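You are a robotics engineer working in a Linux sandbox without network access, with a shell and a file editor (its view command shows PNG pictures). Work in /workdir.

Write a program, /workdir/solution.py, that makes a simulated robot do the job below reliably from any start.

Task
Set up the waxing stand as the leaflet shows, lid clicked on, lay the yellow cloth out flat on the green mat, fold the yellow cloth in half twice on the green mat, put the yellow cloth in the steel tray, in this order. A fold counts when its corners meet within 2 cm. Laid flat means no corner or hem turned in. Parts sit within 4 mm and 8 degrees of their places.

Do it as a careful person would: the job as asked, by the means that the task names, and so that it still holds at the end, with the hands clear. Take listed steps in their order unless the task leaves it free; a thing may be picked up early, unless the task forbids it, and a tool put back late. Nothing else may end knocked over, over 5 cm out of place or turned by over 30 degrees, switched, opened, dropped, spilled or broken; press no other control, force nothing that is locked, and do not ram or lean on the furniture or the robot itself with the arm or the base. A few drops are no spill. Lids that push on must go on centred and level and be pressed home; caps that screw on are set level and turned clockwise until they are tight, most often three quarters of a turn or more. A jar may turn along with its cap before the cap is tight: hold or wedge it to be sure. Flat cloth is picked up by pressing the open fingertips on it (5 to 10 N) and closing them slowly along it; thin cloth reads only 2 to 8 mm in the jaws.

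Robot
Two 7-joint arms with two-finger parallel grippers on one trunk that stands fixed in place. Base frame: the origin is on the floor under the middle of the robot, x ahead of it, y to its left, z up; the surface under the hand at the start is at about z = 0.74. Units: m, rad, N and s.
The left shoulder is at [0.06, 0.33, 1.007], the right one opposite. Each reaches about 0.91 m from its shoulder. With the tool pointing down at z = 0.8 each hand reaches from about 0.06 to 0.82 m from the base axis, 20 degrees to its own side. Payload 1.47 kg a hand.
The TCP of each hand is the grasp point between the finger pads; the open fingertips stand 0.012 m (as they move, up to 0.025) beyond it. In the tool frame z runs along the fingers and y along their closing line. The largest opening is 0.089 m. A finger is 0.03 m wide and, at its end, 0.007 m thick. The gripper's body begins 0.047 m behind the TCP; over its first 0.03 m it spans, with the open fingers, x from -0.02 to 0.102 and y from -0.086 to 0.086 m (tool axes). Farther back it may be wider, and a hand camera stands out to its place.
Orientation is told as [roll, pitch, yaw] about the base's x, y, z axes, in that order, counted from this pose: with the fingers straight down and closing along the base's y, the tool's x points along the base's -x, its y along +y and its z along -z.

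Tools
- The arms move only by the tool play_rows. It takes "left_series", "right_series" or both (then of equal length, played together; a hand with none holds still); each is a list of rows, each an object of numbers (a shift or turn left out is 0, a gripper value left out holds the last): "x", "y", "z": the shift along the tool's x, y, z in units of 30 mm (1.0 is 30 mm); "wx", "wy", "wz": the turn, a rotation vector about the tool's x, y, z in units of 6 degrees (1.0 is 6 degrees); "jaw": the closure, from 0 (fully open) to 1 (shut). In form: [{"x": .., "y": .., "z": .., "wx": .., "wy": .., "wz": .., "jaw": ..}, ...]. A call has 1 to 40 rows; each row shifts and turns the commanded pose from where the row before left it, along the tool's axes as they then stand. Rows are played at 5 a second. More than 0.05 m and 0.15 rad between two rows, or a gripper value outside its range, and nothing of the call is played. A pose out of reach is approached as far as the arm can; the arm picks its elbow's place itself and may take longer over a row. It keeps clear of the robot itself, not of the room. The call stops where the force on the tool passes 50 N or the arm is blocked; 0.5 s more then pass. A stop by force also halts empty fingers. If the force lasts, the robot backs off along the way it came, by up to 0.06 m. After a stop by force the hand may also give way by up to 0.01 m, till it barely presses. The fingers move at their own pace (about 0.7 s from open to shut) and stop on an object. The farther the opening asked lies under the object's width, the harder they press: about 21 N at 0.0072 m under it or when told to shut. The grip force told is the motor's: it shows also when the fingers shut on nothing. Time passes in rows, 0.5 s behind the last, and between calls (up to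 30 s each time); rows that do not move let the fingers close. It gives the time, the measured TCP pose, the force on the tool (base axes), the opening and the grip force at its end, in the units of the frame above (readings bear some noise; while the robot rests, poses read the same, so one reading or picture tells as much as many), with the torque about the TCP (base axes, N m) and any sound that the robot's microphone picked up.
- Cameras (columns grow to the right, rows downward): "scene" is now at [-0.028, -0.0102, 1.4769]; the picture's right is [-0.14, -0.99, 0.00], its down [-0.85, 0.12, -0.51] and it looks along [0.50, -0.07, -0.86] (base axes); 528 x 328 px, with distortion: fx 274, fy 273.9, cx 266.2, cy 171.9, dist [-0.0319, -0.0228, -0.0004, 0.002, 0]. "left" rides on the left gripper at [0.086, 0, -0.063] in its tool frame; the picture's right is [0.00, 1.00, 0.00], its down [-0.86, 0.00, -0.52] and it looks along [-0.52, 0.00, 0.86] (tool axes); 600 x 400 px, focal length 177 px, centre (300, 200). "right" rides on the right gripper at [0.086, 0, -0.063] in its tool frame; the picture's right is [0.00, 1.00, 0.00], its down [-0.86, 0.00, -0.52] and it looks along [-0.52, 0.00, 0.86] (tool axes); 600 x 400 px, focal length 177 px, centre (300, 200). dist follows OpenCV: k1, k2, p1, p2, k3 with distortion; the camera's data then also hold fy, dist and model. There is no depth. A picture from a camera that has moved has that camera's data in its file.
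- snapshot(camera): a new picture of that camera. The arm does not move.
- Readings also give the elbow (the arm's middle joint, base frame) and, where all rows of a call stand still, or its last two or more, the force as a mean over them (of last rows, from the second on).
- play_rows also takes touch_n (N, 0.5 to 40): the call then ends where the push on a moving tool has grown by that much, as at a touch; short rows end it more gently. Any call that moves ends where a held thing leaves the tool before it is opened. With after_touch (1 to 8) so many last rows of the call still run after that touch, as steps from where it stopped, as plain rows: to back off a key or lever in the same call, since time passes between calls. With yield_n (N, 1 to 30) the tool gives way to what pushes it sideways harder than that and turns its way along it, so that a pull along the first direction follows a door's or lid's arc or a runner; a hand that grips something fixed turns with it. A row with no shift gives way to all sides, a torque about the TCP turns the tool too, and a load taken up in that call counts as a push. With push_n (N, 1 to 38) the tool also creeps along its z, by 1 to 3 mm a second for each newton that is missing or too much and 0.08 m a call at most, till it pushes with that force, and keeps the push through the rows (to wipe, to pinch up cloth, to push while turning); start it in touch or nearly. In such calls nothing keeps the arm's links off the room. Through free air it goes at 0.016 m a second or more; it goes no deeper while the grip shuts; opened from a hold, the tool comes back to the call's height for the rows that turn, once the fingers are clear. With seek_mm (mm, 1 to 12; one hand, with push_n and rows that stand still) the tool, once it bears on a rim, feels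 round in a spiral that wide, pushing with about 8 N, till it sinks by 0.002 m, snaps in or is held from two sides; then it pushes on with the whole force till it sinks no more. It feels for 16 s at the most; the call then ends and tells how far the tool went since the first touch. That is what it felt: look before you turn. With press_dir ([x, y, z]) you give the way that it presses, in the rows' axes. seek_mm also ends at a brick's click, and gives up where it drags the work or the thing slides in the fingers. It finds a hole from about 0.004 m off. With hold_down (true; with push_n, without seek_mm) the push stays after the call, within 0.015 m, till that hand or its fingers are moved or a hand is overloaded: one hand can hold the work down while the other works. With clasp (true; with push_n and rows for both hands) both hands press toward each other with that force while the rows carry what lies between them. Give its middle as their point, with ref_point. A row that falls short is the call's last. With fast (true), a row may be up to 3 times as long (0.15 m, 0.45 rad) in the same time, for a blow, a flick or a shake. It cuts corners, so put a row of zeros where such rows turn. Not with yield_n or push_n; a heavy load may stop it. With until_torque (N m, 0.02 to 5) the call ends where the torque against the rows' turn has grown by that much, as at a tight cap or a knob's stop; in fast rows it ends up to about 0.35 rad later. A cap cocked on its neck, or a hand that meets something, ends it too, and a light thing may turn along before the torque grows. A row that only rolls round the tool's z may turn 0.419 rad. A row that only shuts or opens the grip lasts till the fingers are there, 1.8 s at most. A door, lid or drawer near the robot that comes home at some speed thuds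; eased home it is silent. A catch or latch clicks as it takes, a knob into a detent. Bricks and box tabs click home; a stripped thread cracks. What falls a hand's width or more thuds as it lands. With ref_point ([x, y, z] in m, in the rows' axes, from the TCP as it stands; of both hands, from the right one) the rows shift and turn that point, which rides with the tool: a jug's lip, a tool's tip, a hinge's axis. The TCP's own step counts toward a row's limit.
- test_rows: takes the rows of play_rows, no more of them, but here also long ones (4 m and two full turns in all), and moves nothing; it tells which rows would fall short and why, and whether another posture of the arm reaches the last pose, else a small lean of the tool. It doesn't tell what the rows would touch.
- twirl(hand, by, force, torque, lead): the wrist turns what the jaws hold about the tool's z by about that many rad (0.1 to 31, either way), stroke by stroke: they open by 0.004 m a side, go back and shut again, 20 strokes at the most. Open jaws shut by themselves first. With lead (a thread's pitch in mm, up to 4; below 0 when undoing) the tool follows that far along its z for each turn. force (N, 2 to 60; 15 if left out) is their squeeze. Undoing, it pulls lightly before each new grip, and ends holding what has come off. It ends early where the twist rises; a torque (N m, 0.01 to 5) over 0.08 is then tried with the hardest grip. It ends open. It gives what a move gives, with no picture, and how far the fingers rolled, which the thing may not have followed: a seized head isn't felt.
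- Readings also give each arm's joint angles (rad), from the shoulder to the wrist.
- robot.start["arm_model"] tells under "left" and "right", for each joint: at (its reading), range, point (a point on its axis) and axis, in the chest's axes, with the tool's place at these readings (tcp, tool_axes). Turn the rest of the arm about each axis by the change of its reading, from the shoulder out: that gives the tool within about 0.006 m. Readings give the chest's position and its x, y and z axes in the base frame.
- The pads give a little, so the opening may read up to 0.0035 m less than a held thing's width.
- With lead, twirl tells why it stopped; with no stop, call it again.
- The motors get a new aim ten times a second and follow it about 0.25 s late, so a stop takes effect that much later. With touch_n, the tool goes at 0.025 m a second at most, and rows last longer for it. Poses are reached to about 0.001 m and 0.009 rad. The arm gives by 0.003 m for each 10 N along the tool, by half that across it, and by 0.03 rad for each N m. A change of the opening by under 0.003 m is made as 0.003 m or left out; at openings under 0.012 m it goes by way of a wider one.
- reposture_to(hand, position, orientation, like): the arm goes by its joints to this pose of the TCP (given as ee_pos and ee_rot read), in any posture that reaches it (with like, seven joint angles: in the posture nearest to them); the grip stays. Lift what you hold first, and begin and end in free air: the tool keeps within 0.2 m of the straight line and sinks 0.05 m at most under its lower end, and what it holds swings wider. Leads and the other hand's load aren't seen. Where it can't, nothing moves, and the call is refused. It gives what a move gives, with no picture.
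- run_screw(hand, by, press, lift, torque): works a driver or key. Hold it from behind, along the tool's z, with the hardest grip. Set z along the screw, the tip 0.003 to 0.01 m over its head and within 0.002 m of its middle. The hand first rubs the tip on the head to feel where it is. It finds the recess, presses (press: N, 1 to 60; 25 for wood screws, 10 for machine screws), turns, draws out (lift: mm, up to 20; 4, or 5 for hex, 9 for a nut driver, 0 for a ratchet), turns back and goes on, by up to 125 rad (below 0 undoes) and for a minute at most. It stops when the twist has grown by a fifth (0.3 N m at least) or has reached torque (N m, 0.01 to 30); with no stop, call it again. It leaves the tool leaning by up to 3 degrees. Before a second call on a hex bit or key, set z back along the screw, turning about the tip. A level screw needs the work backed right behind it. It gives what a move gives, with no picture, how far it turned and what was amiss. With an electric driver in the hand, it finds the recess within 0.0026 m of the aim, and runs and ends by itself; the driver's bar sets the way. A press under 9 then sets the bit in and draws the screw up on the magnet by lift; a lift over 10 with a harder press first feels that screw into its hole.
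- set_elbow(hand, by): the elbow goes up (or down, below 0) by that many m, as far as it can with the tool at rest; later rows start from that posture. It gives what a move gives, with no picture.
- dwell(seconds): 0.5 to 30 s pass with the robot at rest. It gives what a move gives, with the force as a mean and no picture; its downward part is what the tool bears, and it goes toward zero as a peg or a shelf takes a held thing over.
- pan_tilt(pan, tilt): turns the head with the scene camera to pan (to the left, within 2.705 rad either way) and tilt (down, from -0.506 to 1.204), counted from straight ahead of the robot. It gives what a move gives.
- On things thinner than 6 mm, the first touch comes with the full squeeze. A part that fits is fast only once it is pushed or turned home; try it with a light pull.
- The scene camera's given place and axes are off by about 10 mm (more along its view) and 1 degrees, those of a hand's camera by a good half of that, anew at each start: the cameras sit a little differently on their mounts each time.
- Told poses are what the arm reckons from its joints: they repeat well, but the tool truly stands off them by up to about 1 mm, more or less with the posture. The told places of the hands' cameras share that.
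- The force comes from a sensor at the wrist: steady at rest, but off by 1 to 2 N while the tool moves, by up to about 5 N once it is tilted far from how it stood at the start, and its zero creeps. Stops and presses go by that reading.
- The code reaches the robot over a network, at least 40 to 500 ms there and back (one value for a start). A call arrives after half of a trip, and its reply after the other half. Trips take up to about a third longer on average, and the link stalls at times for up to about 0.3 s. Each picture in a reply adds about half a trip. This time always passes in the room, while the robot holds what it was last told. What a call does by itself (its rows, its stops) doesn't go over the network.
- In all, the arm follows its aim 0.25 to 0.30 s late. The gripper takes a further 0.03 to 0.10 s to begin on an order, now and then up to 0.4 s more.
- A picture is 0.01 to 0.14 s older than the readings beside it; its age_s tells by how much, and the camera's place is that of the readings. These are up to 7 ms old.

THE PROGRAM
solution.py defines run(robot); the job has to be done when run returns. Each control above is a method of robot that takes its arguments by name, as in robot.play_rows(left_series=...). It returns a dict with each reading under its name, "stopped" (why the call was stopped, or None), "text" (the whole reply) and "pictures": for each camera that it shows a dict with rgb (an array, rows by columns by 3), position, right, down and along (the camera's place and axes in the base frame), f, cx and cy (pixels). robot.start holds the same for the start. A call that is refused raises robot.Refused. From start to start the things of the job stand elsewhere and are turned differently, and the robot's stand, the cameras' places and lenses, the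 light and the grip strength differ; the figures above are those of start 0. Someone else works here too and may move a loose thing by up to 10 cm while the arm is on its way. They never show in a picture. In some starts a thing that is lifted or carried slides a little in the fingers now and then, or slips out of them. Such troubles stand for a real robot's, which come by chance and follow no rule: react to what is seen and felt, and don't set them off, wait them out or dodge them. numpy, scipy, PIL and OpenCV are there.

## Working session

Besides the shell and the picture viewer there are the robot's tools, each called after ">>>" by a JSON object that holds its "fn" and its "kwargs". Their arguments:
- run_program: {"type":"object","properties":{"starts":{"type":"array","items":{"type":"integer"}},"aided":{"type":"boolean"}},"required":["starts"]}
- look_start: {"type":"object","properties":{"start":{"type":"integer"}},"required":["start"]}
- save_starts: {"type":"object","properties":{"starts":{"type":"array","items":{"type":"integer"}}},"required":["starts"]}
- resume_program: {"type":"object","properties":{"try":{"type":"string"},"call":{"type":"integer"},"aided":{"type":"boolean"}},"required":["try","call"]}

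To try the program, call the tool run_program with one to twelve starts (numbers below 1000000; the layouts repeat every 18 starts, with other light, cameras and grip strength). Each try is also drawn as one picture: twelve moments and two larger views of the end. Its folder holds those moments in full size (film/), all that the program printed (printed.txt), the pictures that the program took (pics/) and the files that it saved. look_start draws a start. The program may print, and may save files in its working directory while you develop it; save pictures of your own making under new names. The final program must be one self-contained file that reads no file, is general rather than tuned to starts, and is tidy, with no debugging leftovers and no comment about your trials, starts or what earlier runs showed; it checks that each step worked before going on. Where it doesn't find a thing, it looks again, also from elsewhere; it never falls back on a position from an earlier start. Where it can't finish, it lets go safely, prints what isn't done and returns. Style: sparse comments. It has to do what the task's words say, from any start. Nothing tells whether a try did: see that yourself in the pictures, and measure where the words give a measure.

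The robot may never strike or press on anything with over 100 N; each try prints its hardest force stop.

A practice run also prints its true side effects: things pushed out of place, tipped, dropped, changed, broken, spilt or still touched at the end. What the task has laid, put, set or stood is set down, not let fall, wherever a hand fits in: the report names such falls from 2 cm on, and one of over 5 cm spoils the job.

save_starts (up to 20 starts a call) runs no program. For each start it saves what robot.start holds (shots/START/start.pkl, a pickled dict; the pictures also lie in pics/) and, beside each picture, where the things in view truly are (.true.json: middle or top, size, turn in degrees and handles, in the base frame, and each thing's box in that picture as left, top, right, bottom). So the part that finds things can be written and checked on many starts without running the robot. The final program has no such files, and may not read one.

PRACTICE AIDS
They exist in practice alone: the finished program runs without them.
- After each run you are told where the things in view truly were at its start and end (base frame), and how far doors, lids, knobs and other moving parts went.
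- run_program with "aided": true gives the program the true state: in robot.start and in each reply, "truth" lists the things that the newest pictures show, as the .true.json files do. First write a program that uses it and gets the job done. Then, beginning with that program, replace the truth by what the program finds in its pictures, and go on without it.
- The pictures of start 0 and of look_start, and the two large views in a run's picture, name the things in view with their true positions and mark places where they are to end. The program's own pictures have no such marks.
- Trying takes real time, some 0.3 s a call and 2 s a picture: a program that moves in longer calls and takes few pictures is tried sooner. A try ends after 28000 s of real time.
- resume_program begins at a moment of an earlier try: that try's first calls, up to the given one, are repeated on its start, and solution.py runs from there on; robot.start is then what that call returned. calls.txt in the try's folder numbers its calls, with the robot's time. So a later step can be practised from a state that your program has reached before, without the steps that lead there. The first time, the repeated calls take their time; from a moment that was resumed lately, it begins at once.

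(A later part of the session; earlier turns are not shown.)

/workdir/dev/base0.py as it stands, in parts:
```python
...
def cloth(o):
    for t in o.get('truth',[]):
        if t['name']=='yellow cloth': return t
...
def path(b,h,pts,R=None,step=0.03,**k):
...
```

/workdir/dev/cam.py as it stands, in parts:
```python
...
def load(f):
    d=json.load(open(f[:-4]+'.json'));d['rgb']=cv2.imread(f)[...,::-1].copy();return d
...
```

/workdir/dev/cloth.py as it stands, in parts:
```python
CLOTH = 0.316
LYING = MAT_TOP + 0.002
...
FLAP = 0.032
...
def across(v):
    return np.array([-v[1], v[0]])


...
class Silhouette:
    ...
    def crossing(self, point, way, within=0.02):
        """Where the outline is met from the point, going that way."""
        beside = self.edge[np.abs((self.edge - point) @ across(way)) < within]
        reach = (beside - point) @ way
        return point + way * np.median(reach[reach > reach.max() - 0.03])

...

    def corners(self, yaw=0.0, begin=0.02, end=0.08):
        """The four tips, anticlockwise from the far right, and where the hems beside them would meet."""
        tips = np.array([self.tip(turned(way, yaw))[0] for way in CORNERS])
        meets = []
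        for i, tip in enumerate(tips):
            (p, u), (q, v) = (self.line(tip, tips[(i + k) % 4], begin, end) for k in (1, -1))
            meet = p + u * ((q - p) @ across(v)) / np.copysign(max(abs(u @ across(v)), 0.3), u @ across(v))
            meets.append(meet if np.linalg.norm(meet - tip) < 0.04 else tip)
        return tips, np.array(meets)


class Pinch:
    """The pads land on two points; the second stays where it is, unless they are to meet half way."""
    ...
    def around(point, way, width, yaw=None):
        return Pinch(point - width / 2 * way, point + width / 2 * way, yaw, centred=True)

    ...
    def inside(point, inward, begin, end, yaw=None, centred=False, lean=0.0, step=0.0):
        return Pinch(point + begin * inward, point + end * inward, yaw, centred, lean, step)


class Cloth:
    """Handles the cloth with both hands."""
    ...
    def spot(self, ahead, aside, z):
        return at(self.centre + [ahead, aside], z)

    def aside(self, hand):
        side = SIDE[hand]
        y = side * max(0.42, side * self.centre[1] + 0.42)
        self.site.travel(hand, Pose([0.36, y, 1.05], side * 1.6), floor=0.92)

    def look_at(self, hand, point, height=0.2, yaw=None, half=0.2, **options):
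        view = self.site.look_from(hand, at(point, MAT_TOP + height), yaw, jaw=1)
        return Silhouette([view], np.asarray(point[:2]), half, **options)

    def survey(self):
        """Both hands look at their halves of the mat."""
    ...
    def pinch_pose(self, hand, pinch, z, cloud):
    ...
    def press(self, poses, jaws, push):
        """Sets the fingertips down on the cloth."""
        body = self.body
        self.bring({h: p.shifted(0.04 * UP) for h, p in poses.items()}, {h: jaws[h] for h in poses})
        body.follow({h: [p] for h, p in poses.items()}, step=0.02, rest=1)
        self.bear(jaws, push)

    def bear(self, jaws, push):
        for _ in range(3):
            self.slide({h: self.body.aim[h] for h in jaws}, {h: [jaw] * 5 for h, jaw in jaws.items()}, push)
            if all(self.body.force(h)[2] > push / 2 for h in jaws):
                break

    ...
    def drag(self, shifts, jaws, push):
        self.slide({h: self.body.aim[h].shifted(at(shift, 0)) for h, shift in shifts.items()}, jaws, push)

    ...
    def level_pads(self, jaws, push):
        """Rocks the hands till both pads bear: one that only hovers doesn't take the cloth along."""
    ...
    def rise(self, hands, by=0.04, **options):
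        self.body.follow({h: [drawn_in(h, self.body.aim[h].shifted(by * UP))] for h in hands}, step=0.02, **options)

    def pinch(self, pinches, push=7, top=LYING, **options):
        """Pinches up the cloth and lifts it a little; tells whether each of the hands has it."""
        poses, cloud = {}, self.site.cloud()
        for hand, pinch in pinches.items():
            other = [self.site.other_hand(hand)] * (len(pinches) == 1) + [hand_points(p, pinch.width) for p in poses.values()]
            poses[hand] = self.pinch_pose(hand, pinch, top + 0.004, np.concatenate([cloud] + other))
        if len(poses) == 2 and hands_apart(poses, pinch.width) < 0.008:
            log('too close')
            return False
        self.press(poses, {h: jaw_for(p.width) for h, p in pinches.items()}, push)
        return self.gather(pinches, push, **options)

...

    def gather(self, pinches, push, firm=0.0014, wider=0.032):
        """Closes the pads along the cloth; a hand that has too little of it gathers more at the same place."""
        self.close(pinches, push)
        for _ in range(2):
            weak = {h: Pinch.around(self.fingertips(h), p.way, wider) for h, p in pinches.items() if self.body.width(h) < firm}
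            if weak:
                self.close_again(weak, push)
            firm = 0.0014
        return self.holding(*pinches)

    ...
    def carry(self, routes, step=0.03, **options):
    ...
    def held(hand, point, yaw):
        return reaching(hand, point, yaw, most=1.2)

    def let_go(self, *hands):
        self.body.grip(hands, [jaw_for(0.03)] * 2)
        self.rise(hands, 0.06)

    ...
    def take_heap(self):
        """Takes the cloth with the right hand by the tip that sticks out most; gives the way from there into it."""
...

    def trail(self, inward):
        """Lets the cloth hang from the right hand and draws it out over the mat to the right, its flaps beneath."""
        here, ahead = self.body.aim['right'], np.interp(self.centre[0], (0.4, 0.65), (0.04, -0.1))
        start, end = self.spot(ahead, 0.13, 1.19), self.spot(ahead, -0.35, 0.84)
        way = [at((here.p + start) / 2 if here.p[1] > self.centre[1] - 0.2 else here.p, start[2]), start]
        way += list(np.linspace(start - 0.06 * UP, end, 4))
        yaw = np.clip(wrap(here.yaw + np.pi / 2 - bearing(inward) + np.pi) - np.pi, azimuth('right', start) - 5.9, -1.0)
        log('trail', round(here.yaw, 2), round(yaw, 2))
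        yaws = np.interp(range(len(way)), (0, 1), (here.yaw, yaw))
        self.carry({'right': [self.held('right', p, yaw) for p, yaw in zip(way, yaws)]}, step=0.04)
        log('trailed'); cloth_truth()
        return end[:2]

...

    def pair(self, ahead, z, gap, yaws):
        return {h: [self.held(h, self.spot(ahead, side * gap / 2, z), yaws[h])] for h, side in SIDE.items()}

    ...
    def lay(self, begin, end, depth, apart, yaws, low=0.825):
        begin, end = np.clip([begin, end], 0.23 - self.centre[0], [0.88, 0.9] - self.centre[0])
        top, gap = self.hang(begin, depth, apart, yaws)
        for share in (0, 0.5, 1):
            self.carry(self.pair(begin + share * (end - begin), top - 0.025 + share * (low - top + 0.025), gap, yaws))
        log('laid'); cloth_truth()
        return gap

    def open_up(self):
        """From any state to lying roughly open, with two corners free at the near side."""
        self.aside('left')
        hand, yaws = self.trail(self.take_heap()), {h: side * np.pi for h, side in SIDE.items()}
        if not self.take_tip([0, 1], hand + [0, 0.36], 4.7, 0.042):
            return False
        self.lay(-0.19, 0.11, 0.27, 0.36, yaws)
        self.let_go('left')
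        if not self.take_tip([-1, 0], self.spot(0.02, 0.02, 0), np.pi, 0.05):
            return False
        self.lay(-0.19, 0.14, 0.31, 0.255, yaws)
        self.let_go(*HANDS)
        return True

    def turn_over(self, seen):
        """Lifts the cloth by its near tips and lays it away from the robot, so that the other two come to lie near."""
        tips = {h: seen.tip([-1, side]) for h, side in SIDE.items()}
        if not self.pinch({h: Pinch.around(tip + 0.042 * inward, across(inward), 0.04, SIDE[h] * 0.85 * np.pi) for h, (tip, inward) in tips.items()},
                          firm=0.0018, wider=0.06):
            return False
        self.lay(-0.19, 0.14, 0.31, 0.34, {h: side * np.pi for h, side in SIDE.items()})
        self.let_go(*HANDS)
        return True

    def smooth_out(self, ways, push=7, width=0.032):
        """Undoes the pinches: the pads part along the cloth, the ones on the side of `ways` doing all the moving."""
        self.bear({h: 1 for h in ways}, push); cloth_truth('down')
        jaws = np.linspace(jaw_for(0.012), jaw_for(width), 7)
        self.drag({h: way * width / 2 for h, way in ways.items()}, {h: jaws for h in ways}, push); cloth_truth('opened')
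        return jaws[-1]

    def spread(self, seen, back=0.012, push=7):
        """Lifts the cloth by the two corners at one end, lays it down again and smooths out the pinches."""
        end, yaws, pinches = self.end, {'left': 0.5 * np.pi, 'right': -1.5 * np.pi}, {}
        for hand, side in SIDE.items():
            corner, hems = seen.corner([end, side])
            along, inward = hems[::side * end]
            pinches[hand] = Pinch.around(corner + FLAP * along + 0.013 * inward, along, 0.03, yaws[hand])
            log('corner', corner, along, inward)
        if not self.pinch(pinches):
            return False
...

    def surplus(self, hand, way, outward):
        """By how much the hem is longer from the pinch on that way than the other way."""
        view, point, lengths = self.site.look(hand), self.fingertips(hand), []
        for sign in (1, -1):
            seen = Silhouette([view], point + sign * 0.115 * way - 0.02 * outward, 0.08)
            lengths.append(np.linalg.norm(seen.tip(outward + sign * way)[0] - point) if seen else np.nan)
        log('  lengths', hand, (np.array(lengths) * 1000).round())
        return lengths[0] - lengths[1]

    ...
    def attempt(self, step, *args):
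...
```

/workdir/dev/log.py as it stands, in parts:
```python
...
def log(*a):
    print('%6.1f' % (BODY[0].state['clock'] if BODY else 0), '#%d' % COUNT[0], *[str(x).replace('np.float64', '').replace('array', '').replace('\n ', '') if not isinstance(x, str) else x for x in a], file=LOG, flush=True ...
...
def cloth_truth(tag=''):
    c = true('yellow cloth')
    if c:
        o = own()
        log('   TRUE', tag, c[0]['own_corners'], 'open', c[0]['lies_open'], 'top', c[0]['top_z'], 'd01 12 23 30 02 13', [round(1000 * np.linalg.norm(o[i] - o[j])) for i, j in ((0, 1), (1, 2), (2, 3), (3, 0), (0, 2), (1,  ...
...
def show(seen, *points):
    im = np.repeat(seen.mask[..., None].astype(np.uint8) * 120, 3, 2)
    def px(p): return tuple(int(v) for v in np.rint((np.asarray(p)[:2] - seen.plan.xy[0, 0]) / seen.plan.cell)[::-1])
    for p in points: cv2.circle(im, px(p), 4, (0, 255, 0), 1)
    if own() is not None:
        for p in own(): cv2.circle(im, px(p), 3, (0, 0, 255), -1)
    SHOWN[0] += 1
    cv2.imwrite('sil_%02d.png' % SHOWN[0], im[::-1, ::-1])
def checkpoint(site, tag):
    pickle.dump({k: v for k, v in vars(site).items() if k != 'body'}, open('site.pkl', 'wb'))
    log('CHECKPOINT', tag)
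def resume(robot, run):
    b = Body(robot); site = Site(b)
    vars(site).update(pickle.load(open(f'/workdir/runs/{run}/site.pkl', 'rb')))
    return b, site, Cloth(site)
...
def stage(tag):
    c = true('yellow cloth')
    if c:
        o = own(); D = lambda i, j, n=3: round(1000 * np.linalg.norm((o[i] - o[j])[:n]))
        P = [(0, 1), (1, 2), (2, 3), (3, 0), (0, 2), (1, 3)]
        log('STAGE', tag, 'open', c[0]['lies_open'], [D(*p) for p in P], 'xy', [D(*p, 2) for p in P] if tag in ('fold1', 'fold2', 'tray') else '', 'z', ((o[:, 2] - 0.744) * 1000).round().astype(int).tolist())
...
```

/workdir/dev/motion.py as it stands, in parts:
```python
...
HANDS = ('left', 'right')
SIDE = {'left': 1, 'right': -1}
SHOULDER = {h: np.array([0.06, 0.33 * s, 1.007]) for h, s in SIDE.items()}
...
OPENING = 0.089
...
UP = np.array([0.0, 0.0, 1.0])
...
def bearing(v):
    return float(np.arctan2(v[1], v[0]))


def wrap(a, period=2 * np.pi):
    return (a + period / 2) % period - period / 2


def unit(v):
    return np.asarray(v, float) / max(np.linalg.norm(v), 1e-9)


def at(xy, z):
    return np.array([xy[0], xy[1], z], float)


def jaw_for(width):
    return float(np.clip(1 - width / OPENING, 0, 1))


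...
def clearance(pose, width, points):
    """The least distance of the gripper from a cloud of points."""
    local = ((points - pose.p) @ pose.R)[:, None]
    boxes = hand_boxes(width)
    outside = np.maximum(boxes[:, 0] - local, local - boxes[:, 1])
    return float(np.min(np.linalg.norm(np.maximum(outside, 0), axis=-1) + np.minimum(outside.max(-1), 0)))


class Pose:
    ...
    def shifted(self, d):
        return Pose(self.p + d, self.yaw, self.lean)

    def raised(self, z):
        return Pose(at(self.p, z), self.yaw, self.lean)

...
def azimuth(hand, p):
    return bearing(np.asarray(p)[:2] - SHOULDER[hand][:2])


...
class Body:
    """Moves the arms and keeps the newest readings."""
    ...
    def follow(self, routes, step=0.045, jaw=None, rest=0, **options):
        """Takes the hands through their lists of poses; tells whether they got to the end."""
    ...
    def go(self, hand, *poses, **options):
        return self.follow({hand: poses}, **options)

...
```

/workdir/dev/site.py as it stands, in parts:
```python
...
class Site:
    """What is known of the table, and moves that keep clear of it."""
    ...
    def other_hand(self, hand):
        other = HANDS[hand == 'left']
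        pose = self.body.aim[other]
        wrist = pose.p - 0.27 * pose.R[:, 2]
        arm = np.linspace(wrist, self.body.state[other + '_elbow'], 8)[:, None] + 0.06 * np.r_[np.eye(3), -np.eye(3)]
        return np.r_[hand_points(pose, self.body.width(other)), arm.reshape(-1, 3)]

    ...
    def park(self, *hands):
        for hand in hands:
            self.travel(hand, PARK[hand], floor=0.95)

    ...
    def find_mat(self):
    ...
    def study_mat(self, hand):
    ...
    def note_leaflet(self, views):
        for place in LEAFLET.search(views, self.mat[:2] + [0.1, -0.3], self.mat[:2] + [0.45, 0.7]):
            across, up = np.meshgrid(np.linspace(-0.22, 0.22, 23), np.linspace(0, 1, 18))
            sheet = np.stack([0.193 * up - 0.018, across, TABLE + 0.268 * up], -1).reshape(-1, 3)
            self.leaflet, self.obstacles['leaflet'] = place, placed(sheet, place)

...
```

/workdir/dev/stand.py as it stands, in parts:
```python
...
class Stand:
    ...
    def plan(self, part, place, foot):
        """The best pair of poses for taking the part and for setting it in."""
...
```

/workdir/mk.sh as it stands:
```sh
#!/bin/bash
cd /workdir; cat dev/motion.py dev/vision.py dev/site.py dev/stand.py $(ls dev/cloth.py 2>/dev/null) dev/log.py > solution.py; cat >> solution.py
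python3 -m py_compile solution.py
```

View /workdir/v/a.png

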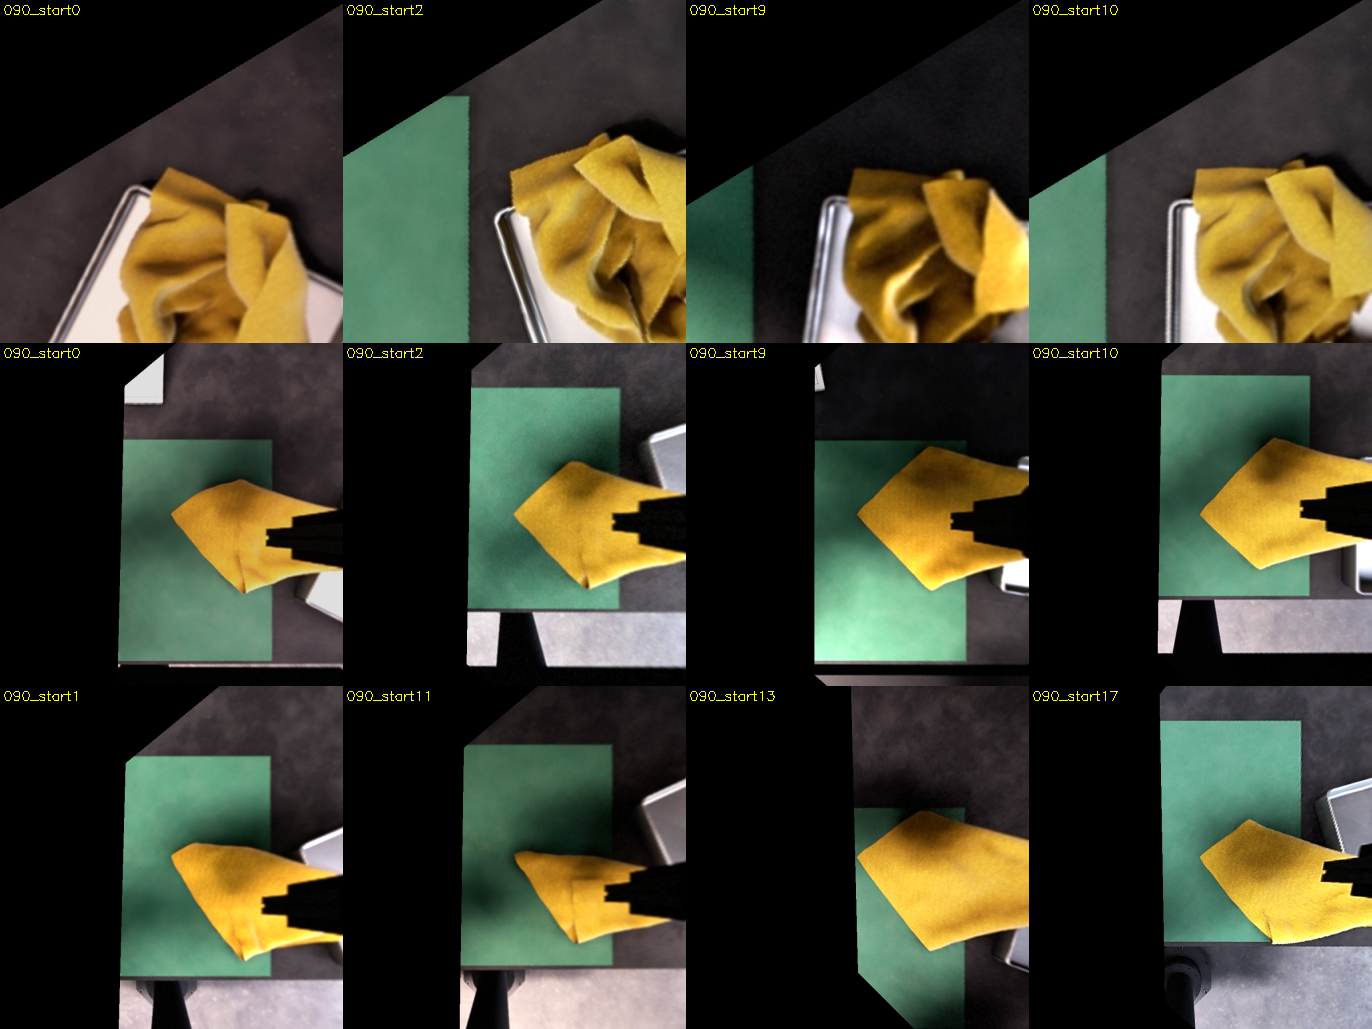

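```bash
cd /workdir; python3 - <<'E'
s=open('dev/cloth.py').read()
def cut(a,b,new):
    global s
    i=s.index(a); j=s.index(b,i); s=s[:i]+new+s[j:]
s=s.replace('''    def corners(self, yaw=0.0''','''    def covers(self, points):
        index = np.rint((points - self.plan.xy[0, 0]) / self.plan.cell).astype(int)
        return self.mask[tuple(np.clip(index, 0, np.array(self.mask.shape) - 1).T)]

    def square_at(self, corner, along, inward):
        """Whether the corner lies open: a right angle, with straight hems where the fingers are to go."""
        hems = np.r_[np.linspace(0.008, 0.06, 9)[:, None] * along, np.linspace(0.008, 0.028, 4)[:, None] * inward] + corner
        margin = 0.004 * np.r_[[inward] * 9, [along] * 4]
        return abs(along @ inward) < 0.22 and self.covers(hems + margin).all() and not self.covers(hems - margin).any()

    def corners(self, yaw=0.0''')
cut("    def trail(self, inward):","    def pair(self",'''    def trail(self, yaw):
        """Lets the cloth hang from the right hand and draws it out over the mat to the right."""
        here, ahead = self.body.aim['right'], np.interp(self.centre[0], (0.4, 0.65), (0.04, -0.1))
        start, end = self.spot(ahead, 0.13, 1.19), self.spot(ahead, -0.35, 0.84)
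        way = [at((here.p + start) / 2 if here.p[1] > self.centre[1] - 0.2 or here.p[2] > 0.82 else here.p, start[2]), start]
        way += list(np.linspace(start - 0.06 * UP, end, 4))
        yaw = np.clip(wrap(yaw + np.pi) - np.pi, azimuth('right', start) - 5.9, -1.0)
        log('trail', round(here.yaw, 2), round(yaw, 2))
        yaws = np.interp(range(len(way)), (0, 1), (here.yaw, yaw))
        self.carry({'right': [self.held('right', p, yaw) for p, yaw in zip(way, yaws)]}, step=0.04)
        log('trailed'); cloth_truth()
        return end[:2] + [0, 0.36]

    def corner_pinch(self, hand, seen, way, turn=0.0, inset=0.013):
        """A pinch on the side hem by a corner, its ridge along the hem between the hands; and whether the corner lies open."""
        corner, hems = seen.corner(way)
        along, inward = hems[::SIDE[hand] * self.end]
        clean = seen.square_at(corner, along, inward)
        log('tip', corner, along, inward, clean); show(seen, corner)
        return Pinch.around(corner + FLAP * along + inset * inward, along, 0.04, SIDE[hand] * np.pi / 2 + turn), clean

''')
cut("    def open_up(self):","    def surplus(self",'''    def open_up(self):
        """From any state to lying open: one corner trails, the next two hang from the diagonal."""
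        end, turn = self.end, self.end * np.pi / 4
        self.aside('left')
        inward = self.take_heap()
        flaps_beneath = self.body.aim['right'].yaw + np.pi / 2 - bearing(inward)
        for twist in (0.35, 0.9, -0.3, 1.6):
            tail = self.trail(flaps_beneath + twist)
            seen = self.look_at('left', tail, 0.2, np.pi / 2 + turn)
            if not seen:
                return False
            pinch, clean = self.corner_pinch('left', seen, [0, 1], turn)
            if clean or twist > 1.5:
                break
            self.aside('left')
        if not self.pinch({'left': pinch}):
            return False
        self.lay(0.19 * end, -0.11 * end, 0.26, 0.36, {'left': np.pi / 2 + turn, 'right': self.body.aim['right'].yaw})
        self.let_go('right')
        seen = self.look_at('right', self.spot(0.07 * end, -0.02, 0), 0.2, turn - np.pi / 2)
        if not seen or not self.pinch({'right': self.corner_pinch('right', seen, [end, -0.5], turn, 0.015)[0]}):
            return False
        self.lay_flat()
        return True

    def spread(self, seen):
        """Lifts the cloth by the two corners at one end and lays it down again."""
        if not self.pinch({h: self.corner_pinch(h, seen, [self.end, side])[0] for h, side in SIDE.items()}):
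            return False
        self.lay_flat()
        return True

    def lay_flat(self, back=0.012, push=7, width=0.044):
        """Lays the cloth down from two neighbouring corners and smooths out the pinches."""
        end, yaws = self.end, {h: side * np.pi / 2 for h, side in SIDE.items()}
        stop = end * (CLOTH / 2 - FLAP - 0.01)
        gap = self.lay(-0.19 * end, stop - 0.025 * end, CLOTH - FLAP, CLOTH - 0.024, yaws, low=0.8)
        self.carry(self.pair(stop - 0.012 * end, 0.788, gap, yaws))
        self.carry(self.pair(stop - (0.012 + back) * end, 0.772, gap, yaws), step=0.006)
        self.bear({h: 1 for h in HANDS}, push); cloth_truth('down')
        jaws = np.linspace(jaw_for(0.012), jaw_for(width), 8)
        self.drag({h: np.array([end * width / 2, 0]) for h in HANDS}, {h: jaws for h in HANDS}, push); cloth_truth('opened')
        self.drag({h: np.array([(0.008 + back) * end, side * 0.004]) for h, side in SIDE.items()}, {h: jaws[[-1] * 5] for h in HANDS}, push)
        self.rise(HANDS)

    def iron(self, point, outward, by, push=8, width=0.044):
        """Draws out a ridge behind the hem at that point, between the pads of one hand."""
        pinch, cloud = Pinch.inside(point, -outward, 0.01, 0.01 + width), self.site.cloud()
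        hand = min(HANDS, key=lambda h: abs(np.linalg.norm(point - SHOULDER[h][:2]) - 0.48))
        other = HANDS[hand == 'left']
        pose = self.pinch_pose(hand, pinch, LYING + 0.004, cloud)
        if clearance(pose.shifted(0.04 * UP), OPENING, self.site.other_hand(hand)) < 0.03:
            self.aside(other)
        self.press({hand: pose}, {hand: jaw_for(width)}, push)
        self.level_pads({hand: jaw_for(width)}, push)
        self.drag({hand: outward * by / 2}, {hand: np.linspace(jaw_for(width), jaw_for(width + by), 7)[1:]}, push)
        self.rise([hand])

    def smooth(self, seen):
        """Draws out the hem where it falls most short of the square."""
        meets = seen.corners()[1]
        a, b = meets[[0, 1] if self.end > 0 else [2, 3]]
        outward = -across(unit(b - a))
        point = seen.crossing((a + b) / 2, outward, 0.012)
        short = CLOTH - (point - seen.crossing(point, -outward)) @ outward
        log('smooth', point, round(short, 4))
        self.iron(point, outward, np.clip(short + 0.008, 0.012, 0.035))
        return True

''')
s=s.replace("def gather(self, pinches, push, firm=0.0014, wider=0.032):","def gather(self, pinches, push, firm=0.0014, wider=0.044):")
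s=s.replace("def pinch(self, pinches, push=7,","def pinch(self, pinches, push=9,")
open('dev/cloth.py','w').write(s)
l=open('dev/log.py').read()
l+='''def calibrated(robot):
    import glob, json, os
    for d in sorted(glob.glob('/workdir/runs/09[05-9]_start*') + glob.glob('/workdir/runs/1[0-9][0-9]_start*')):
        f = d + '/pics/000_left.json'
        if os.path.exists(f) and os.path.exists(d + '/site.pkl') and np.allclose(json.load(open(f))['position'], robot.start['pictures']['left']['position'], atol=2e-4):
            b, site, c = resume(robot, d.split('/')[-1]); checkpoint(site, 'cached ' + d[-12:])
            b.follow({h: [b.aim[h].raised(max(1.03, b.aim[h].p[2]))] for h in HANDS}, jaw=1); site.park(*HANDS)
            return b, site, c
    b = Body(robot); site = Site(b)
    site.find_mat()
    views = site.study_mat('left'); site.note_leaflet(views); site.park('left')
    site.study_mat('right'); site.park('right'); checkpoint(site, 'calibrated')
    return b, site, Cloth(site)
'''
open('dev/log.py','w').write(l)
E
cat > dev/run_flat.py <<'E'
@guarded
def run(robot):
    b,site,c=calibrated(robot)
    ok=c.attempt(c.open_up); seen=c.survey(); stage('open_up')
    if ok and seen.share>0.8:
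        c.attempt(c.smooth,seen); seen=c.survey(); stage('smooth')
E
./mk.sh < dev/run_flat.py; grep -n "class Plan" -A14 dev/vision.py; ls runs/090_start0/pics | head -4
```

```text
131:class Plan:
132-    """A grid over a part of the table, on which pictures are laid out as seen from straight above."""
133-
134-    def __init__(self, low, high, cell):
135-        self.cell = cell
136-        self.xy = np.stack(np.meshgrid(*(np.arange(a, b, cell) for a, b in zip(low, high)), indexing='ij'), -1)
137-
138-    def of(self, view, image, z):
139-        px = view.project(level(self.xy, z)).astype(np.float32)
140-        laid = cv2.remap(image, px[..., 0], px[..., 1], cv2.INTER_LINEAR)
141-        return np.where(view.shows(px), laid, np.nan)
142-
143-
144-class Shape:
145-    """The outline of a thing's top, and the colour in which it stands out."""
000_left.json
000_left.png
000_right.json
000_right.png
```

>>> {"fn": "run_program", "kwargs": {"starts": [0,1,2,3,8,9,10,11,12,13,15,17], "aided": true}}

```text
start 0: the program ran to its end; ended at 73 s after 32 calls; force stops 0; side effects: none; picture: runs/095_start0/film.png
truly, at the start (base frame, m): wax pot middle [0.537, 0.386, 0.769], turned -16.0 degrees; felt dauber middle [0.383, 0.382, 0.777], turned -5.0 degrees; billet rest middle [0.43, 0.245, 0.767], turned 23.0 degrees; billet rest middle [0.6, 0.287, 0.767], turned -104.0 degrees; sample billet middle [0.55, 0.465, 0.752], turned 175.0 degrees; pot lid middle [0.51, 0.237, 0.748], turned -161.0 degrees; yellow cloth middle [0.429, -0.445, 0.763], its own corners [[0.423, -0.402, 0.745], [0.339, -0.497, 0.774], [0.42, -0.467, 0.774], [0.565, -0.412, 0.741]], 28% lying open; green mat top [0.435, -0.055, 0.743], turned -90.0 degrees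; wax tray top [0.403, -0.431, 0.744], turned -117.0 degrees; steel tray middle [0.403, -0.431, 0.752], turned -117.0 degrees; leaflet middle [0.789, 0.153, 0.873], turned -90.0 degrees
truly, at the end (base frame, m): wax pot middle [0.537, 0.386, 0.769], turned -16.0 degrees; felt dauber middle [0.383, 0.382, 0.777], turned -5.0 degrees; billet rest middle [0.43, 0.245, 0.767], turned 23.0 degrees; billet rest middle [0.6, 0.287, 0.767], turned -104.0 degrees; sample billet middle [0.55, 0.465, 0.752], turned 175.0 degrees; pot lid middle [0.51, 0.237, 0.748], turned -161.0 degrees; yellow cloth middle [0.491, -0.117, 0.753], its own corners [[0.47, -0.169, 0.745], [0.556, -0.088, 0.746], [0.377, -0.181, 0.756], [0.504, -0.105, 0.752]], 27% lying open; green mat top [0.435, -0.055, 0.743], turned -90.0 degrees; wax tray top [0.403, -0.431, 0.744], turned -117.0 degrees; steel tray middle [0.403, -0.431, 0.752], turned -117.0 degrees; leaflet middle [0.789, 0.153, 0.873], turned -90.0 degrees

start 1: the program ran to its end; ended at 199 s after 84 calls; force stops 0; side effects: none; picture: runs/095_start1/film.png
truly, at the start (base frame, m): wax pot middle [0.611, 0.297, 0.769], turned 100.0 degrees; felt dauber middle [0.787, 0.364, 0.777], turned -57.0 degrees; billet rest middle [0.67, 0.366, 0.767], turned 3.0 degrees; billet rest middle [0.548, 0.354, 0.767], turned 21.0 degrees; sample billet middle [0.752, 0.532, 0.752], turned 158.0 degrees; pot lid middle [0.632, 0.469, 0.748], turned 85.0 degrees; yellow cloth middle [0.579, -0.31, 0.763], its own corners [[0.543, -0.287, 0.745], [0.561, -0.412, 0.774], [0.59, -0.331, 0.774], [0.642, -0.185, 0.741]], 28% lying open; green mat top [0.585, 0.045, 0.743], turned -90.0 degrees; steel tray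 middle [0.551, -0.322, 0.752], turned -67.0 degrees
truly, at the end (base frame, m): wax pot middle [0.611, 0.297, 0.769], turned 100.0 degrees; felt dauber middle [0.787, 0.364, 0.777], turned -57.0 degrees; billet rest middle [0.67, 0.366, 0.767], turned 3.0 degrees; billet rest middle [0.548, 0.354, 0.767], turned 21.0 degrees; sample billet middle [0.752, 0.532, 0.752], turned 158.0 degrees; pot lid middle [0.632, 0.469, 0.748], turned 85.0 degrees; yellow cloth middle [0.563, 0.037, 0.745], its own corners [[0.459, -0.115, 0.744], [0.412, 0.195, 0.744], [0.713, 0.194, 0.744], [0.718, -0.115, 0.754]], 93% lying open; green mat top [0.585, 0.045, 0.743], turned -90.0 degrees; wax tray top [0.551, -0.322, 0.744], turned -67.0 degrees; steel tray middle [0.551, -0.322, 0.752], turned -67.0 degrees; leaflet middle [0.961, 0.299, 0.873], turned -91.0 degrees

start 2: the program ran to its end; ended at 163 s after 78 calls; force stops 0; side effects: none; picture: runs/095_start2/film.png
truly, at the start (base frame, m): wax pot middle [0.701, 0.365, 0.769], turned 83.0 degrees; felt dauber middle [0.529, 0.352, 0.777], turned 49.0 degrees; billet rest middle [0.607, 0.37, 0.767], turned 159.0 degrees; billet rest middle [0.496, 0.576, 0.767], turned -34.0 degrees; sample billet middle [0.61, 0.521, 0.752], turned -78.0 degrees; pot lid middle [0.716, 0.48, 0.748], turned 97.0 degrees; yellow cloth middle [0.589, -0.305, 0.763], its own corners [[0.555, -0.279, 0.745], [0.562, -0.406, 0.774], [0.598, -0.327, 0.775], [0.662, -0.186, 0.741]], 28% lying open; green mat top [0.535, 0.045, 0.743], turned -90.0 degrees; steel tray middle [0.56, -0.314, 0.752], turned -72.0 degrees
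truly, at the end (base frame, m): wax pot middle [0.701, 0.365, 0.769], turned 83.0 degrees; felt dauber middle [0.529, 0.352, 0.777], turned 49.0 degrees; billet rest middle [0.607, 0.37, 0.767], turned 159.0 degrees; billet rest middle [0.496, 0.576, 0.767], turned -34.0 degrees; sample billet middle [0.61, 0.521, 0.752], turned -78.0 degrees; pot lid middle [0.716, 0.48, 0.748], turned 97.0 degrees; yellow cloth middle [0.597, 0.013, 0.75], its own corners [[0.491, -0.074, 0.754], [0.618, 0.18, 0.744], [0.479, 0.039, 0.744], [0.649, -0.134, 0.748]], 40% lying open; green mat top [0.535, 0.045, 0.743], turned -90.0 degrees; wax tray top [0.56, -0.314, 0.744], turned -72.0 degrees; steel tray middle [0.56, -0.314, 0.752], turned -72.0 degrees; leaflet middle [0.874, 0.447, 0.873], turned -88.0 degrees

start 3: the program ran to its end; ended at 228 s after 102 calls; force stops 0; side effects: none; picture: runs/095_start3/film.png
truly, at the start (base frame, m): wax pot middle [0.668, 0.324, 0.769], turned -151.0 degrees; felt dauber middle [0.482, 0.424, 0.777], turned -149.0 degrees; billet rest middle [0.518, 0.512, 0.767], turned -102.0 degrees; billet rest middle [0.57, 0.411, 0.767], turned -175.0 degrees; sample billet middle [0.655, 0.567, 0.752], turned -101.0 degrees; pot lid middle [0.642, 0.42, 0.748], turned -179.0 degrees; yellow cloth middle [0.484, -0.259, 0.763], its own corners [[0.457, -0.226, 0.745], [0.436, -0.351, 0.774], [0.489, -0.282, 0.774], [0.582, -0.158, 0.741]], 28% lying open; green mat top [0.485, 0.095, 0.743], turned -90.0 degrees; wax tray top [0.454, -0.261, 0.744], turned -84.0 degrees; steel tray middle [0.454, -0.261, 0.752], turned -84.0 degrees; leaflet middle [0.832, 0.356, 0.873], turned -86.0 degrees
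truly, at the end (base frame, m): wax pot middle [0.668, 0.324, 0.769], turned -151.0 degrees; felt dauber middle [0.482, 0.424, 0.777], turned -149.0 degrees; billet rest middle [0.518, 0.512, 0.767], turned -102.0 degrees; billet rest middle [0.57, 0.411, 0.767], turned -175.0 degrees; sample billet middle [0.655, 0.567, 0.752], turned -101.0 degrees; pot lid middle [0.642, 0.42, 0.748], turned -179.0 degrees; yellow cloth middle [0.482, 0.078, 0.745], its own corners [[0.335, -0.074, 0.744], [0.405, 0.229, 0.744], [0.629, 0.233, 0.744], [0.631, -0.083, 0.744]], 87% lying open; green mat top [0.485, 0.095, 0.743], turned -90.0 degrees; wax tray top [0.454, -0.261, 0.744], turned -84.0 degrees; steel tray middle [0.454, -0.261, 0.752], turned -84.0 degrees; leaflet middle [0.832, 0.356, 0.873], turned -86.0 degrees

start 8: the program ran to its end; ended at 133 s after 57 calls; force stops 0; side effects: none; picture: runs/095_start8/film.png
truly, at the start (base frame, m): wax pot middle [0.471, 0.232, 0.769], turned -89.0 degrees; felt dauber middle [0.387, 0.569, 0.777], turned -8.0 degrees; billet rest middle [0.611, 0.266, 0.767], turned -148.0 degrees; billet rest middle [0.477, 0.403, 0.767], turned 87.0 degrees; sample billet middle [0.57, 0.505, 0.752], turned 125.0 degrees; pot lid middle [0.507, 0.325, 0.748], turned -149.0 degrees; yellow cloth middle [0.564, -0.359, 0.763], its own corners [[0.53, -0.333, 0.745], [0.536, -0.46, 0.774], [0.573, -0.382, 0.775], [0.639, -0.241, 0.741]], 28% lying open; green mat top [0.485, -0.005, 0.743], turned -90.0 degrees; wax tray top [0.535, -0.368, 0.744], turned -72.0 degrees; steel tray middle [0.535, -0.368, 0.752], turned -72.0 degrees
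truly, at the end (base frame, m): wax pot middle [0.471, 0.232, 0.769], turned -89.0 degrees; felt dauber middle [0.387, 0.569, 0.777], turned -8.0 degrees; billet rest middle [0.611, 0.266, 0.767], turned -148.0 degrees; billet rest middle [0.477, 0.403, 0.767], turned 87.0 degrees; sample billet middle [0.57, 0.505, 0.752], turned 125.0 degrees; pot lid middle [0.507, 0.325, 0.748], turned -149.0 degrees; yellow cloth middle [0.548, -0.054, 0.754], its own corners [[0.567, -0.041, 0.752], [0.576, 0.124, 0.744], [0.44, -0.098, 0.744], [0.596, -0.194, 0.744]], 31% lying open; green mat top [0.485, -0.005, 0.743], turned -90.0 degrees; wax tray top [0.535, -0.368, 0.744], turned -72.0 degrees; steel tray middle [0.535, -0.368, 0.752], turned -72.0 degrees; leaflet middle [0.845, 0.336, 0.873], turned -94.0 degrees

start 9: the program ran to its end; ended at 212 s after 107 calls; force stops 0; side effects: none; picture: runs/095_start9/film.png
truly, at the start (base frame, m): wax pot middle [0.485, 0.148, 0.769], turned -152.0 degrees; felt dauber middle [0.293, 0.392, 0.777], turned 164.0 degrees; billet rest middle [0.426, 0.244, 0.767], turned 126.0 degrees; billet rest middle [0.558, 0.216, 0.767], turned 167.0 degrees; sample billet middle [0.392, 0.393, 0.752], turned 78.0 degrees; pot lid middle [0.371, 0.15, 0.748], turned 165.0 degrees; yellow cloth middle [0.448, -0.466, 0.763], its own corners [[0.429, -0.427, 0.745], [0.38, -0.544, 0.774], [0.447, -0.49, 0.774], [0.566, -0.39, 0.741]], 28% lying open; green mat top [0.385, -0.105, 0.743], turned -90.0 degrees; leaflet middle [0.729, 0.172, 0.873], turned -80.0 degrees; steel tray middle [0.418, -0.461, 0.752], turned -98.0 degrees
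truly, at the end (base frame, m): wax pot middle [0.485, 0.148, 0.769], turned -152.0 degrees; felt dauber middle [0.293, 0.392, 0.777], turned 164.0 degrees; billet rest middle [0.426, 0.244, 0.767], turned 126.0 degrees; billet rest middle [0.558, 0.216, 0.767], turned 167.0 degrees; sample billet middle [0.392, 0.393, 0.752], turned 78.0 degrees; pot lid middle [0.371, 0.15, 0.748], turned 165.0 degrees; yellow cloth middle [0.391, -0.116, 0.745], its own corners [[0.234, 0.023, 0.755], [0.54, 0.042, 0.744], [0.542, -0.265, 0.746], [0.237, -0.272, 0.744]], 95% lying open; green mat top [0.385, -0.105, 0.743], turned -90.0 degrees; wax tray top [0.418, -0.461, 0.744], turned -98.0 degrees; steel tray middle [0.418, -0.461, 0.752], turned -98.0 degrees; leaflet middle [0.729, 0.172, 0.873], turned -80.0 degrees

start 10: the program ran to its end; ended at 177 s after 78 calls; force stops 0; side effects: none; picture: runs/095_start10/film.png
truly, at the start (base frame, m): wax pot middle [0.689, 0.415, 0.769], turned -100.0 degrees; felt dauber middle [0.52, 0.531, 0.777], turned 131.0 degrees; billet rest middle [0.529, 0.301, 0.767], turned -112.0 degrees; billet rest middle [0.659, 0.318, 0.767], turned -106.0 degrees; sample billet middle [0.657, 0.25, 0.752], turned 3.0 degrees; pot lid middle [0.588, 0.406, 0.748], turned 67.0 degrees; yellow cloth middle [0.496, -0.368, 0.763], its own corners [[0.472, -0.333, 0.745], [0.438, -0.454, 0.774], [0.498, -0.392, 0.774], [0.604, -0.28, 0.741]], 28% lying open; green mat top [0.535, -0.005, 0.743], turned -90.0 degrees; steel tray middle [0.466, -0.368, 0.752], turned -91.0 degrees
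truly, at the end (base frame, m): wax pot middle [0.689, 0.415, 0.769], turned -100.0 degrees; felt dauber middle [0.52, 0.531, 0.777], turned 131.0 degrees; billet rest middle [0.529, 0.301, 0.767], turned -112.0 degrees; billet rest middle [0.659, 0.318, 0.767], turned -106.0 degrees; sample billet middle [0.657, 0.25, 0.752], turned 3.0 degrees; pot lid middle [0.588, 0.406, 0.748], turned 67.0 degrees; yellow cloth middle [0.595, -0.059, 0.753], its own corners [[0.553, -0.033, 0.772], [0.626, 0.111, 0.744], [0.481, -0.107, 0.751], [0.637, -0.201, 0.744]], 31% lying open; green mat top [0.535, -0.005, 0.743], turned -90.0 degrees; wax tray top [0.466, -0.368, 0.744], turned -91.0 degrees; steel tray middle [0.466, -0.368, 0.752], turned -91.0 degrees; leaflet middle [0.901, 0.297, 0.873], turned -87.0 degrees

start 11: the program ran to its end; ended at 214 s after 89 calls; force stops 0; side effects: none; picture: runs/095_start11/film.png
truly, at the start (base frame, m): wax pot middle [0.614, 0.203, 0.769], turned -5.0 degrees; felt dauber middle [0.618, 0.379, 0.777], turned 164.0 degrees; billet rest middle [0.637, 0.287, 0.767], turned -31.0 degrees; billet rest middle [0.711, 0.268, 0.767], turned 129.0 degrees; sample billet middle [0.748, 0.431, 0.752], turned -36.0 degrees; pot lid middle [0.711, 0.193, 0.748], turned 0.0 degrees; yellow cloth middle [0.639, -0.41, 0.763], its own corners [[0.602, -0.388, 0.745], [0.623, -0.513, 0.774], [0.651, -0.431, 0.774], [0.699, -0.283, 0.741]], 28% lying open; green mat top [0.585, -0.055, 0.743], turned -90.0 degrees; steel tray middle [0.612, -0.422, 0.752], turned -66.0 degrees
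truly, at the end (base frame, m): wax pot middle [0.614, 0.203, 0.769], turned -5.0 degrees; felt dauber middle [0.618, 0.379, 0.777], turned 164.0 degrees; billet rest middle [0.637, 0.287, 0.767], turned -31.0 degrees; billet rest middle [0.711, 0.268, 0.767], turned 129.0 degrees; sample billet middle [0.748, 0.431, 0.752], turned -36.0 degrees; pot lid middle [0.711, 0.193, 0.748], turned 0.0 degrees; yellow cloth middle [0.578, -0.059, 0.746], its own corners [[0.73, 0.005, 0.748], [0.429, 0.056, 0.744], [0.415, -0.193, 0.744], [0.709, -0.199, 0.743]], 80% lying open; green mat top [0.585, -0.055, 0.743], turned -90.0 degrees; wax tray top [0.612, -0.422, 0.744], turned -66.0 degrees; steel tray middle [0.612, -0.422, 0.752], turned -66.0 degrees; leaflet middle [0.943, 0.22, 0.873], turned -92.0 degrees

start 12: the program ran to its end; ended at 191 s after 92 calls; force stops 0; side effects: none; picture: runs/095_start12/film.png
truly, at the start (base frame, m): wax pot middle [0.582, 0.282, 0.769], turned 9.0 degrees; felt dauber middle [0.607, 0.411, 0.777], turned -156.0 degrees; billet rest middle [0.574, 0.196, 0.767], turned 105.0 degrees; billet rest middle [0.786, 0.067, 0.767], turned 92.0 degrees; sample billet middle [0.707, 0.271, 0.752], turned -21.0 degrees; pot lid middle [0.728, 0.413, 0.748], turned -49.0 degrees; yellow cloth middle [0.616, -0.408, 0.763], its own corners [[0.575, -0.395, 0.745], [0.622, -0.512, 0.774], [0.632, -0.426, 0.775], [0.647, -0.272, 0.741]], 28% lying open; green mat top [0.535, -0.055, 0.743], turned -90.0 degrees; wax tray top [0.592, -0.426, 0.744], turned -53.0 degrees; steel tray middle [0.592, -0.426, 0.752], turned -53.0 degrees
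truly, at the end (base frame, m): wax pot middle [0.582, 0.282, 0.769], turned 9.0 degrees; felt dauber middle [0.607, 0.411, 0.777], turned -156.0 degrees; billet rest middle [0.574, 0.196, 0.767], turned 105.0 degrees; billet rest middle [0.786, 0.067, 0.767], turned 92.0 degrees; sample billet middle [0.707, 0.271, 0.752], turned -21.0 degrees; pot lid middle [0.728, 0.413, 0.748], turned -49.0 degrees; yellow cloth middle [0.515, -0.074, 0.745], its own corners [[0.356, -0.216, 0.744], [0.422, 0.083, 0.744], [0.678, 0.07, 0.749], [0.653, -0.244, 0.751]], 92% lying open; green mat top [0.535, -0.055, 0.743], turned -90.0 degrees; wax tray top [0.592, -0.426, 0.744], turned -53.0 degrees; steel tray middle [0.592, -0.426, 0.752], turned -53.0 degrees; leaflet middle [0.902, 0.32, 0.873], turned -91.0 degrees

start 13: the program ran to its end; ended at 102 s after 42 calls; force stops 0; side effects: none; picture: runs/095_start13/film.png
truly, at the start (base frame, m): wax pot middle [0.39, 0.065, 0.769], turned 144.0 degrees; felt dauber middle [0.352, 0.239, 0.777], turned 171.0 degrees; billet rest middle [0.474, 0.129, 0.767], turned 16.0 degrees; billet rest middle [0.513, 0.044, 0.767], turned 92.0 degrees; sample billet middle [0.462, 0.292, 0.752], turned -26.0 degrees; pot lid middle [0.39, 0.167, 0.748], turned 93.0 degrees; yellow cloth middle [0.413, -0.595, 0.763], its own corners [[0.402, -0.554, 0.745], [0.33, -0.658, 0.774], [0.407, -0.618, 0.774], [0.544, -0.546, 0.741]], 28% lying open; green mat top [0.385, -0.205, 0.743], turned -90.0 degrees; wax tray top [0.385, -0.585, 0.744], turned -110.0 degrees; steel tray middle [0.385, -0.585, 0.752], turned -110.0 degrees; leaflet middle [0.706, 0.082, 0.873], turned -84.0 degrees
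truly, at the end (base frame, m): wax pot middle [0.39, 0.065, 0.769], turned 144.0 degrees; felt dauber middle [0.352, 0.239, 0.777], turned 171.0 degrees; billet rest middle [0.474, 0.129, 0.767], turned 16.0 degrees; billet rest middle [0.513, 0.044, 0.767], turned 92.0 degrees; sample billet middle [0.462, 0.292, 0.752], turned -26.0 degrees; pot lid middle [0.39, 0.167, 0.748], turned 93.0 degrees; yellow cloth middle [0.451, -0.269, 0.756], its own corners [[0.44, -0.329, 0.755], [0.504, -0.248, 0.747], [0.443, -0.328, 0.744], [0.497, -0.244, 0.766]], 24% lying open; green mat top [0.385, -0.205, 0.743], turned -90.0 degrees; wax tray top [0.385, -0.585, 0.744], turned -110.0 degrees; steel tray middle [0.385, -0.585, 0.752], turned -110.0 degrees; leaflet middle [0.706, 0.082, 0.873], turned -84.0 degrees

start 15: the program ran to its end; ended at 163 s after 73 calls; force stops 0; side effects: none; picture: runs/095_start15/film.png
truly, at the start (base frame, m): wax pot middle [0.618, 0.297, 0.769], turned -79.0 degrees; felt dauber middle [0.806, 0.278, 0.777], turned -155.0 degrees; billet rest middle [0.751, 0.431, 0.767], turned -137.0 degrees; billet rest middle [0.618, 0.213, 0.767], turned -84.0 degrees; sample billet middle [0.627, 0.474, 0.752], turned 157.0 degrees; pot lid middle [0.714, 0.281, 0.748], turned 77.0 degrees; yellow cloth middle [0.678, -0.36, 0.763], its own corners [[0.659, -0.321, 0.745], [0.608, -0.437, 0.774], [0.676, -0.383, 0.774], [0.797, -0.286, 0.741]], 28% lying open; green mat top [0.635, -0.005, 0.743], turned -90.0 degrees; wax tray top [0.648, -0.355, 0.744], turned -99.0 degrees
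truly, at the end (base frame, m): wax pot middle [0.618, 0.297, 0.769], turned -79.0 degrees; felt dauber middle [0.806, 0.278, 0.777], turned -155.0 degrees; billet rest middle [0.751, 0.431, 0.767], turned -137.0 degrees; billet rest middle [0.618, 0.213, 0.767], turned -84.0 degrees; sample billet middle [0.627, 0.474, 0.752], turned 157.0 degrees; pot lid middle [0.714, 0.281, 0.748], turned 77.0 degrees; yellow cloth middle [0.615, -0.026, 0.747], its own corners [[0.773, 0.024, 0.752], [0.482, 0.104, 0.744], [0.467, -0.144, 0.744], [0.734, -0.197, 0.744]], 75% lying open; green mat top [0.635, -0.005, 0.743], turned -90.0 degrees; wax tray top [0.648, -0.355, 0.744], turned -99.0 degrees; steel tray middle [0.648, -0.355, 0.752], turned -99.0 degrees; leaflet middle [0.982, 0.374, 0.873], turned -94.0 degrees

start 17: the program ran to its end; ended at 198 s after 95 calls; force stops 0; side effects: none; picture: runs/095_start17/film.png
truly, at the start (base frame, m): wax pot middle [0.663, 0.2, 0.769], turned -87.0 degrees; felt dauber middle [0.683, 0.424, 0.777], turned 177.0 degrees; billet rest middle [0.796, 0.21, 0.767], turned 28.0 degrees; billet rest middle [0.88, 0.437, 0.767], turned -88.0 degrees; sample billet middle [0.722, 0.504, 0.752], turned 179.0 degrees; pot lid middle [0.678, 0.349, 0.748], turned 13.0 degrees; yellow cloth middle [0.692, -0.397, 0.763], its own corners [[0.659, -0.37, 0.745], [0.662, -0.496, 0.774], [0.7, -0.42, 0.775], [0.769, -0.28, 0.741]], 28% lying open; green mat top [0.685, -0.055, 0.743], turned -90.0 degrees; wax tray top [0.663, -0.405, 0.744], turned -74.0 degrees
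truly, at the end (base frame, m): wax pot middle [0.663, 0.2, 0.769], turned -87.0 degrees; felt dauber middle [0.683, 0.424, 0.777], turned 177.0 degrees; billet rest middle [0.796, 0.21, 0.767], turned 28.0 degrees; billet rest middle [0.88, 0.437, 0.767], turned -88.0 degrees; sample billet middle [0.722, 0.504, 0.752], turned 179.0 degrees; pot lid middle [0.678, 0.349, 0.748], turned 13.0 degrees; yellow cloth middle [0.674, -0.079, 0.744], its own corners [[0.535, -0.227, 0.744], [0.537, 0.074, 0.744], [0.834, 0.068, 0.751], [0.817, -0.239, 0.754]], 94% lying open; green mat top [0.685, -0.055, 0.743], turned -90.0 degrees; wax tray top [0.663, -0.405, 0.744], turned -74.0 degrees; steel tray middle [0.663, -0.405, 0.752], turned -74.0 degrees
```

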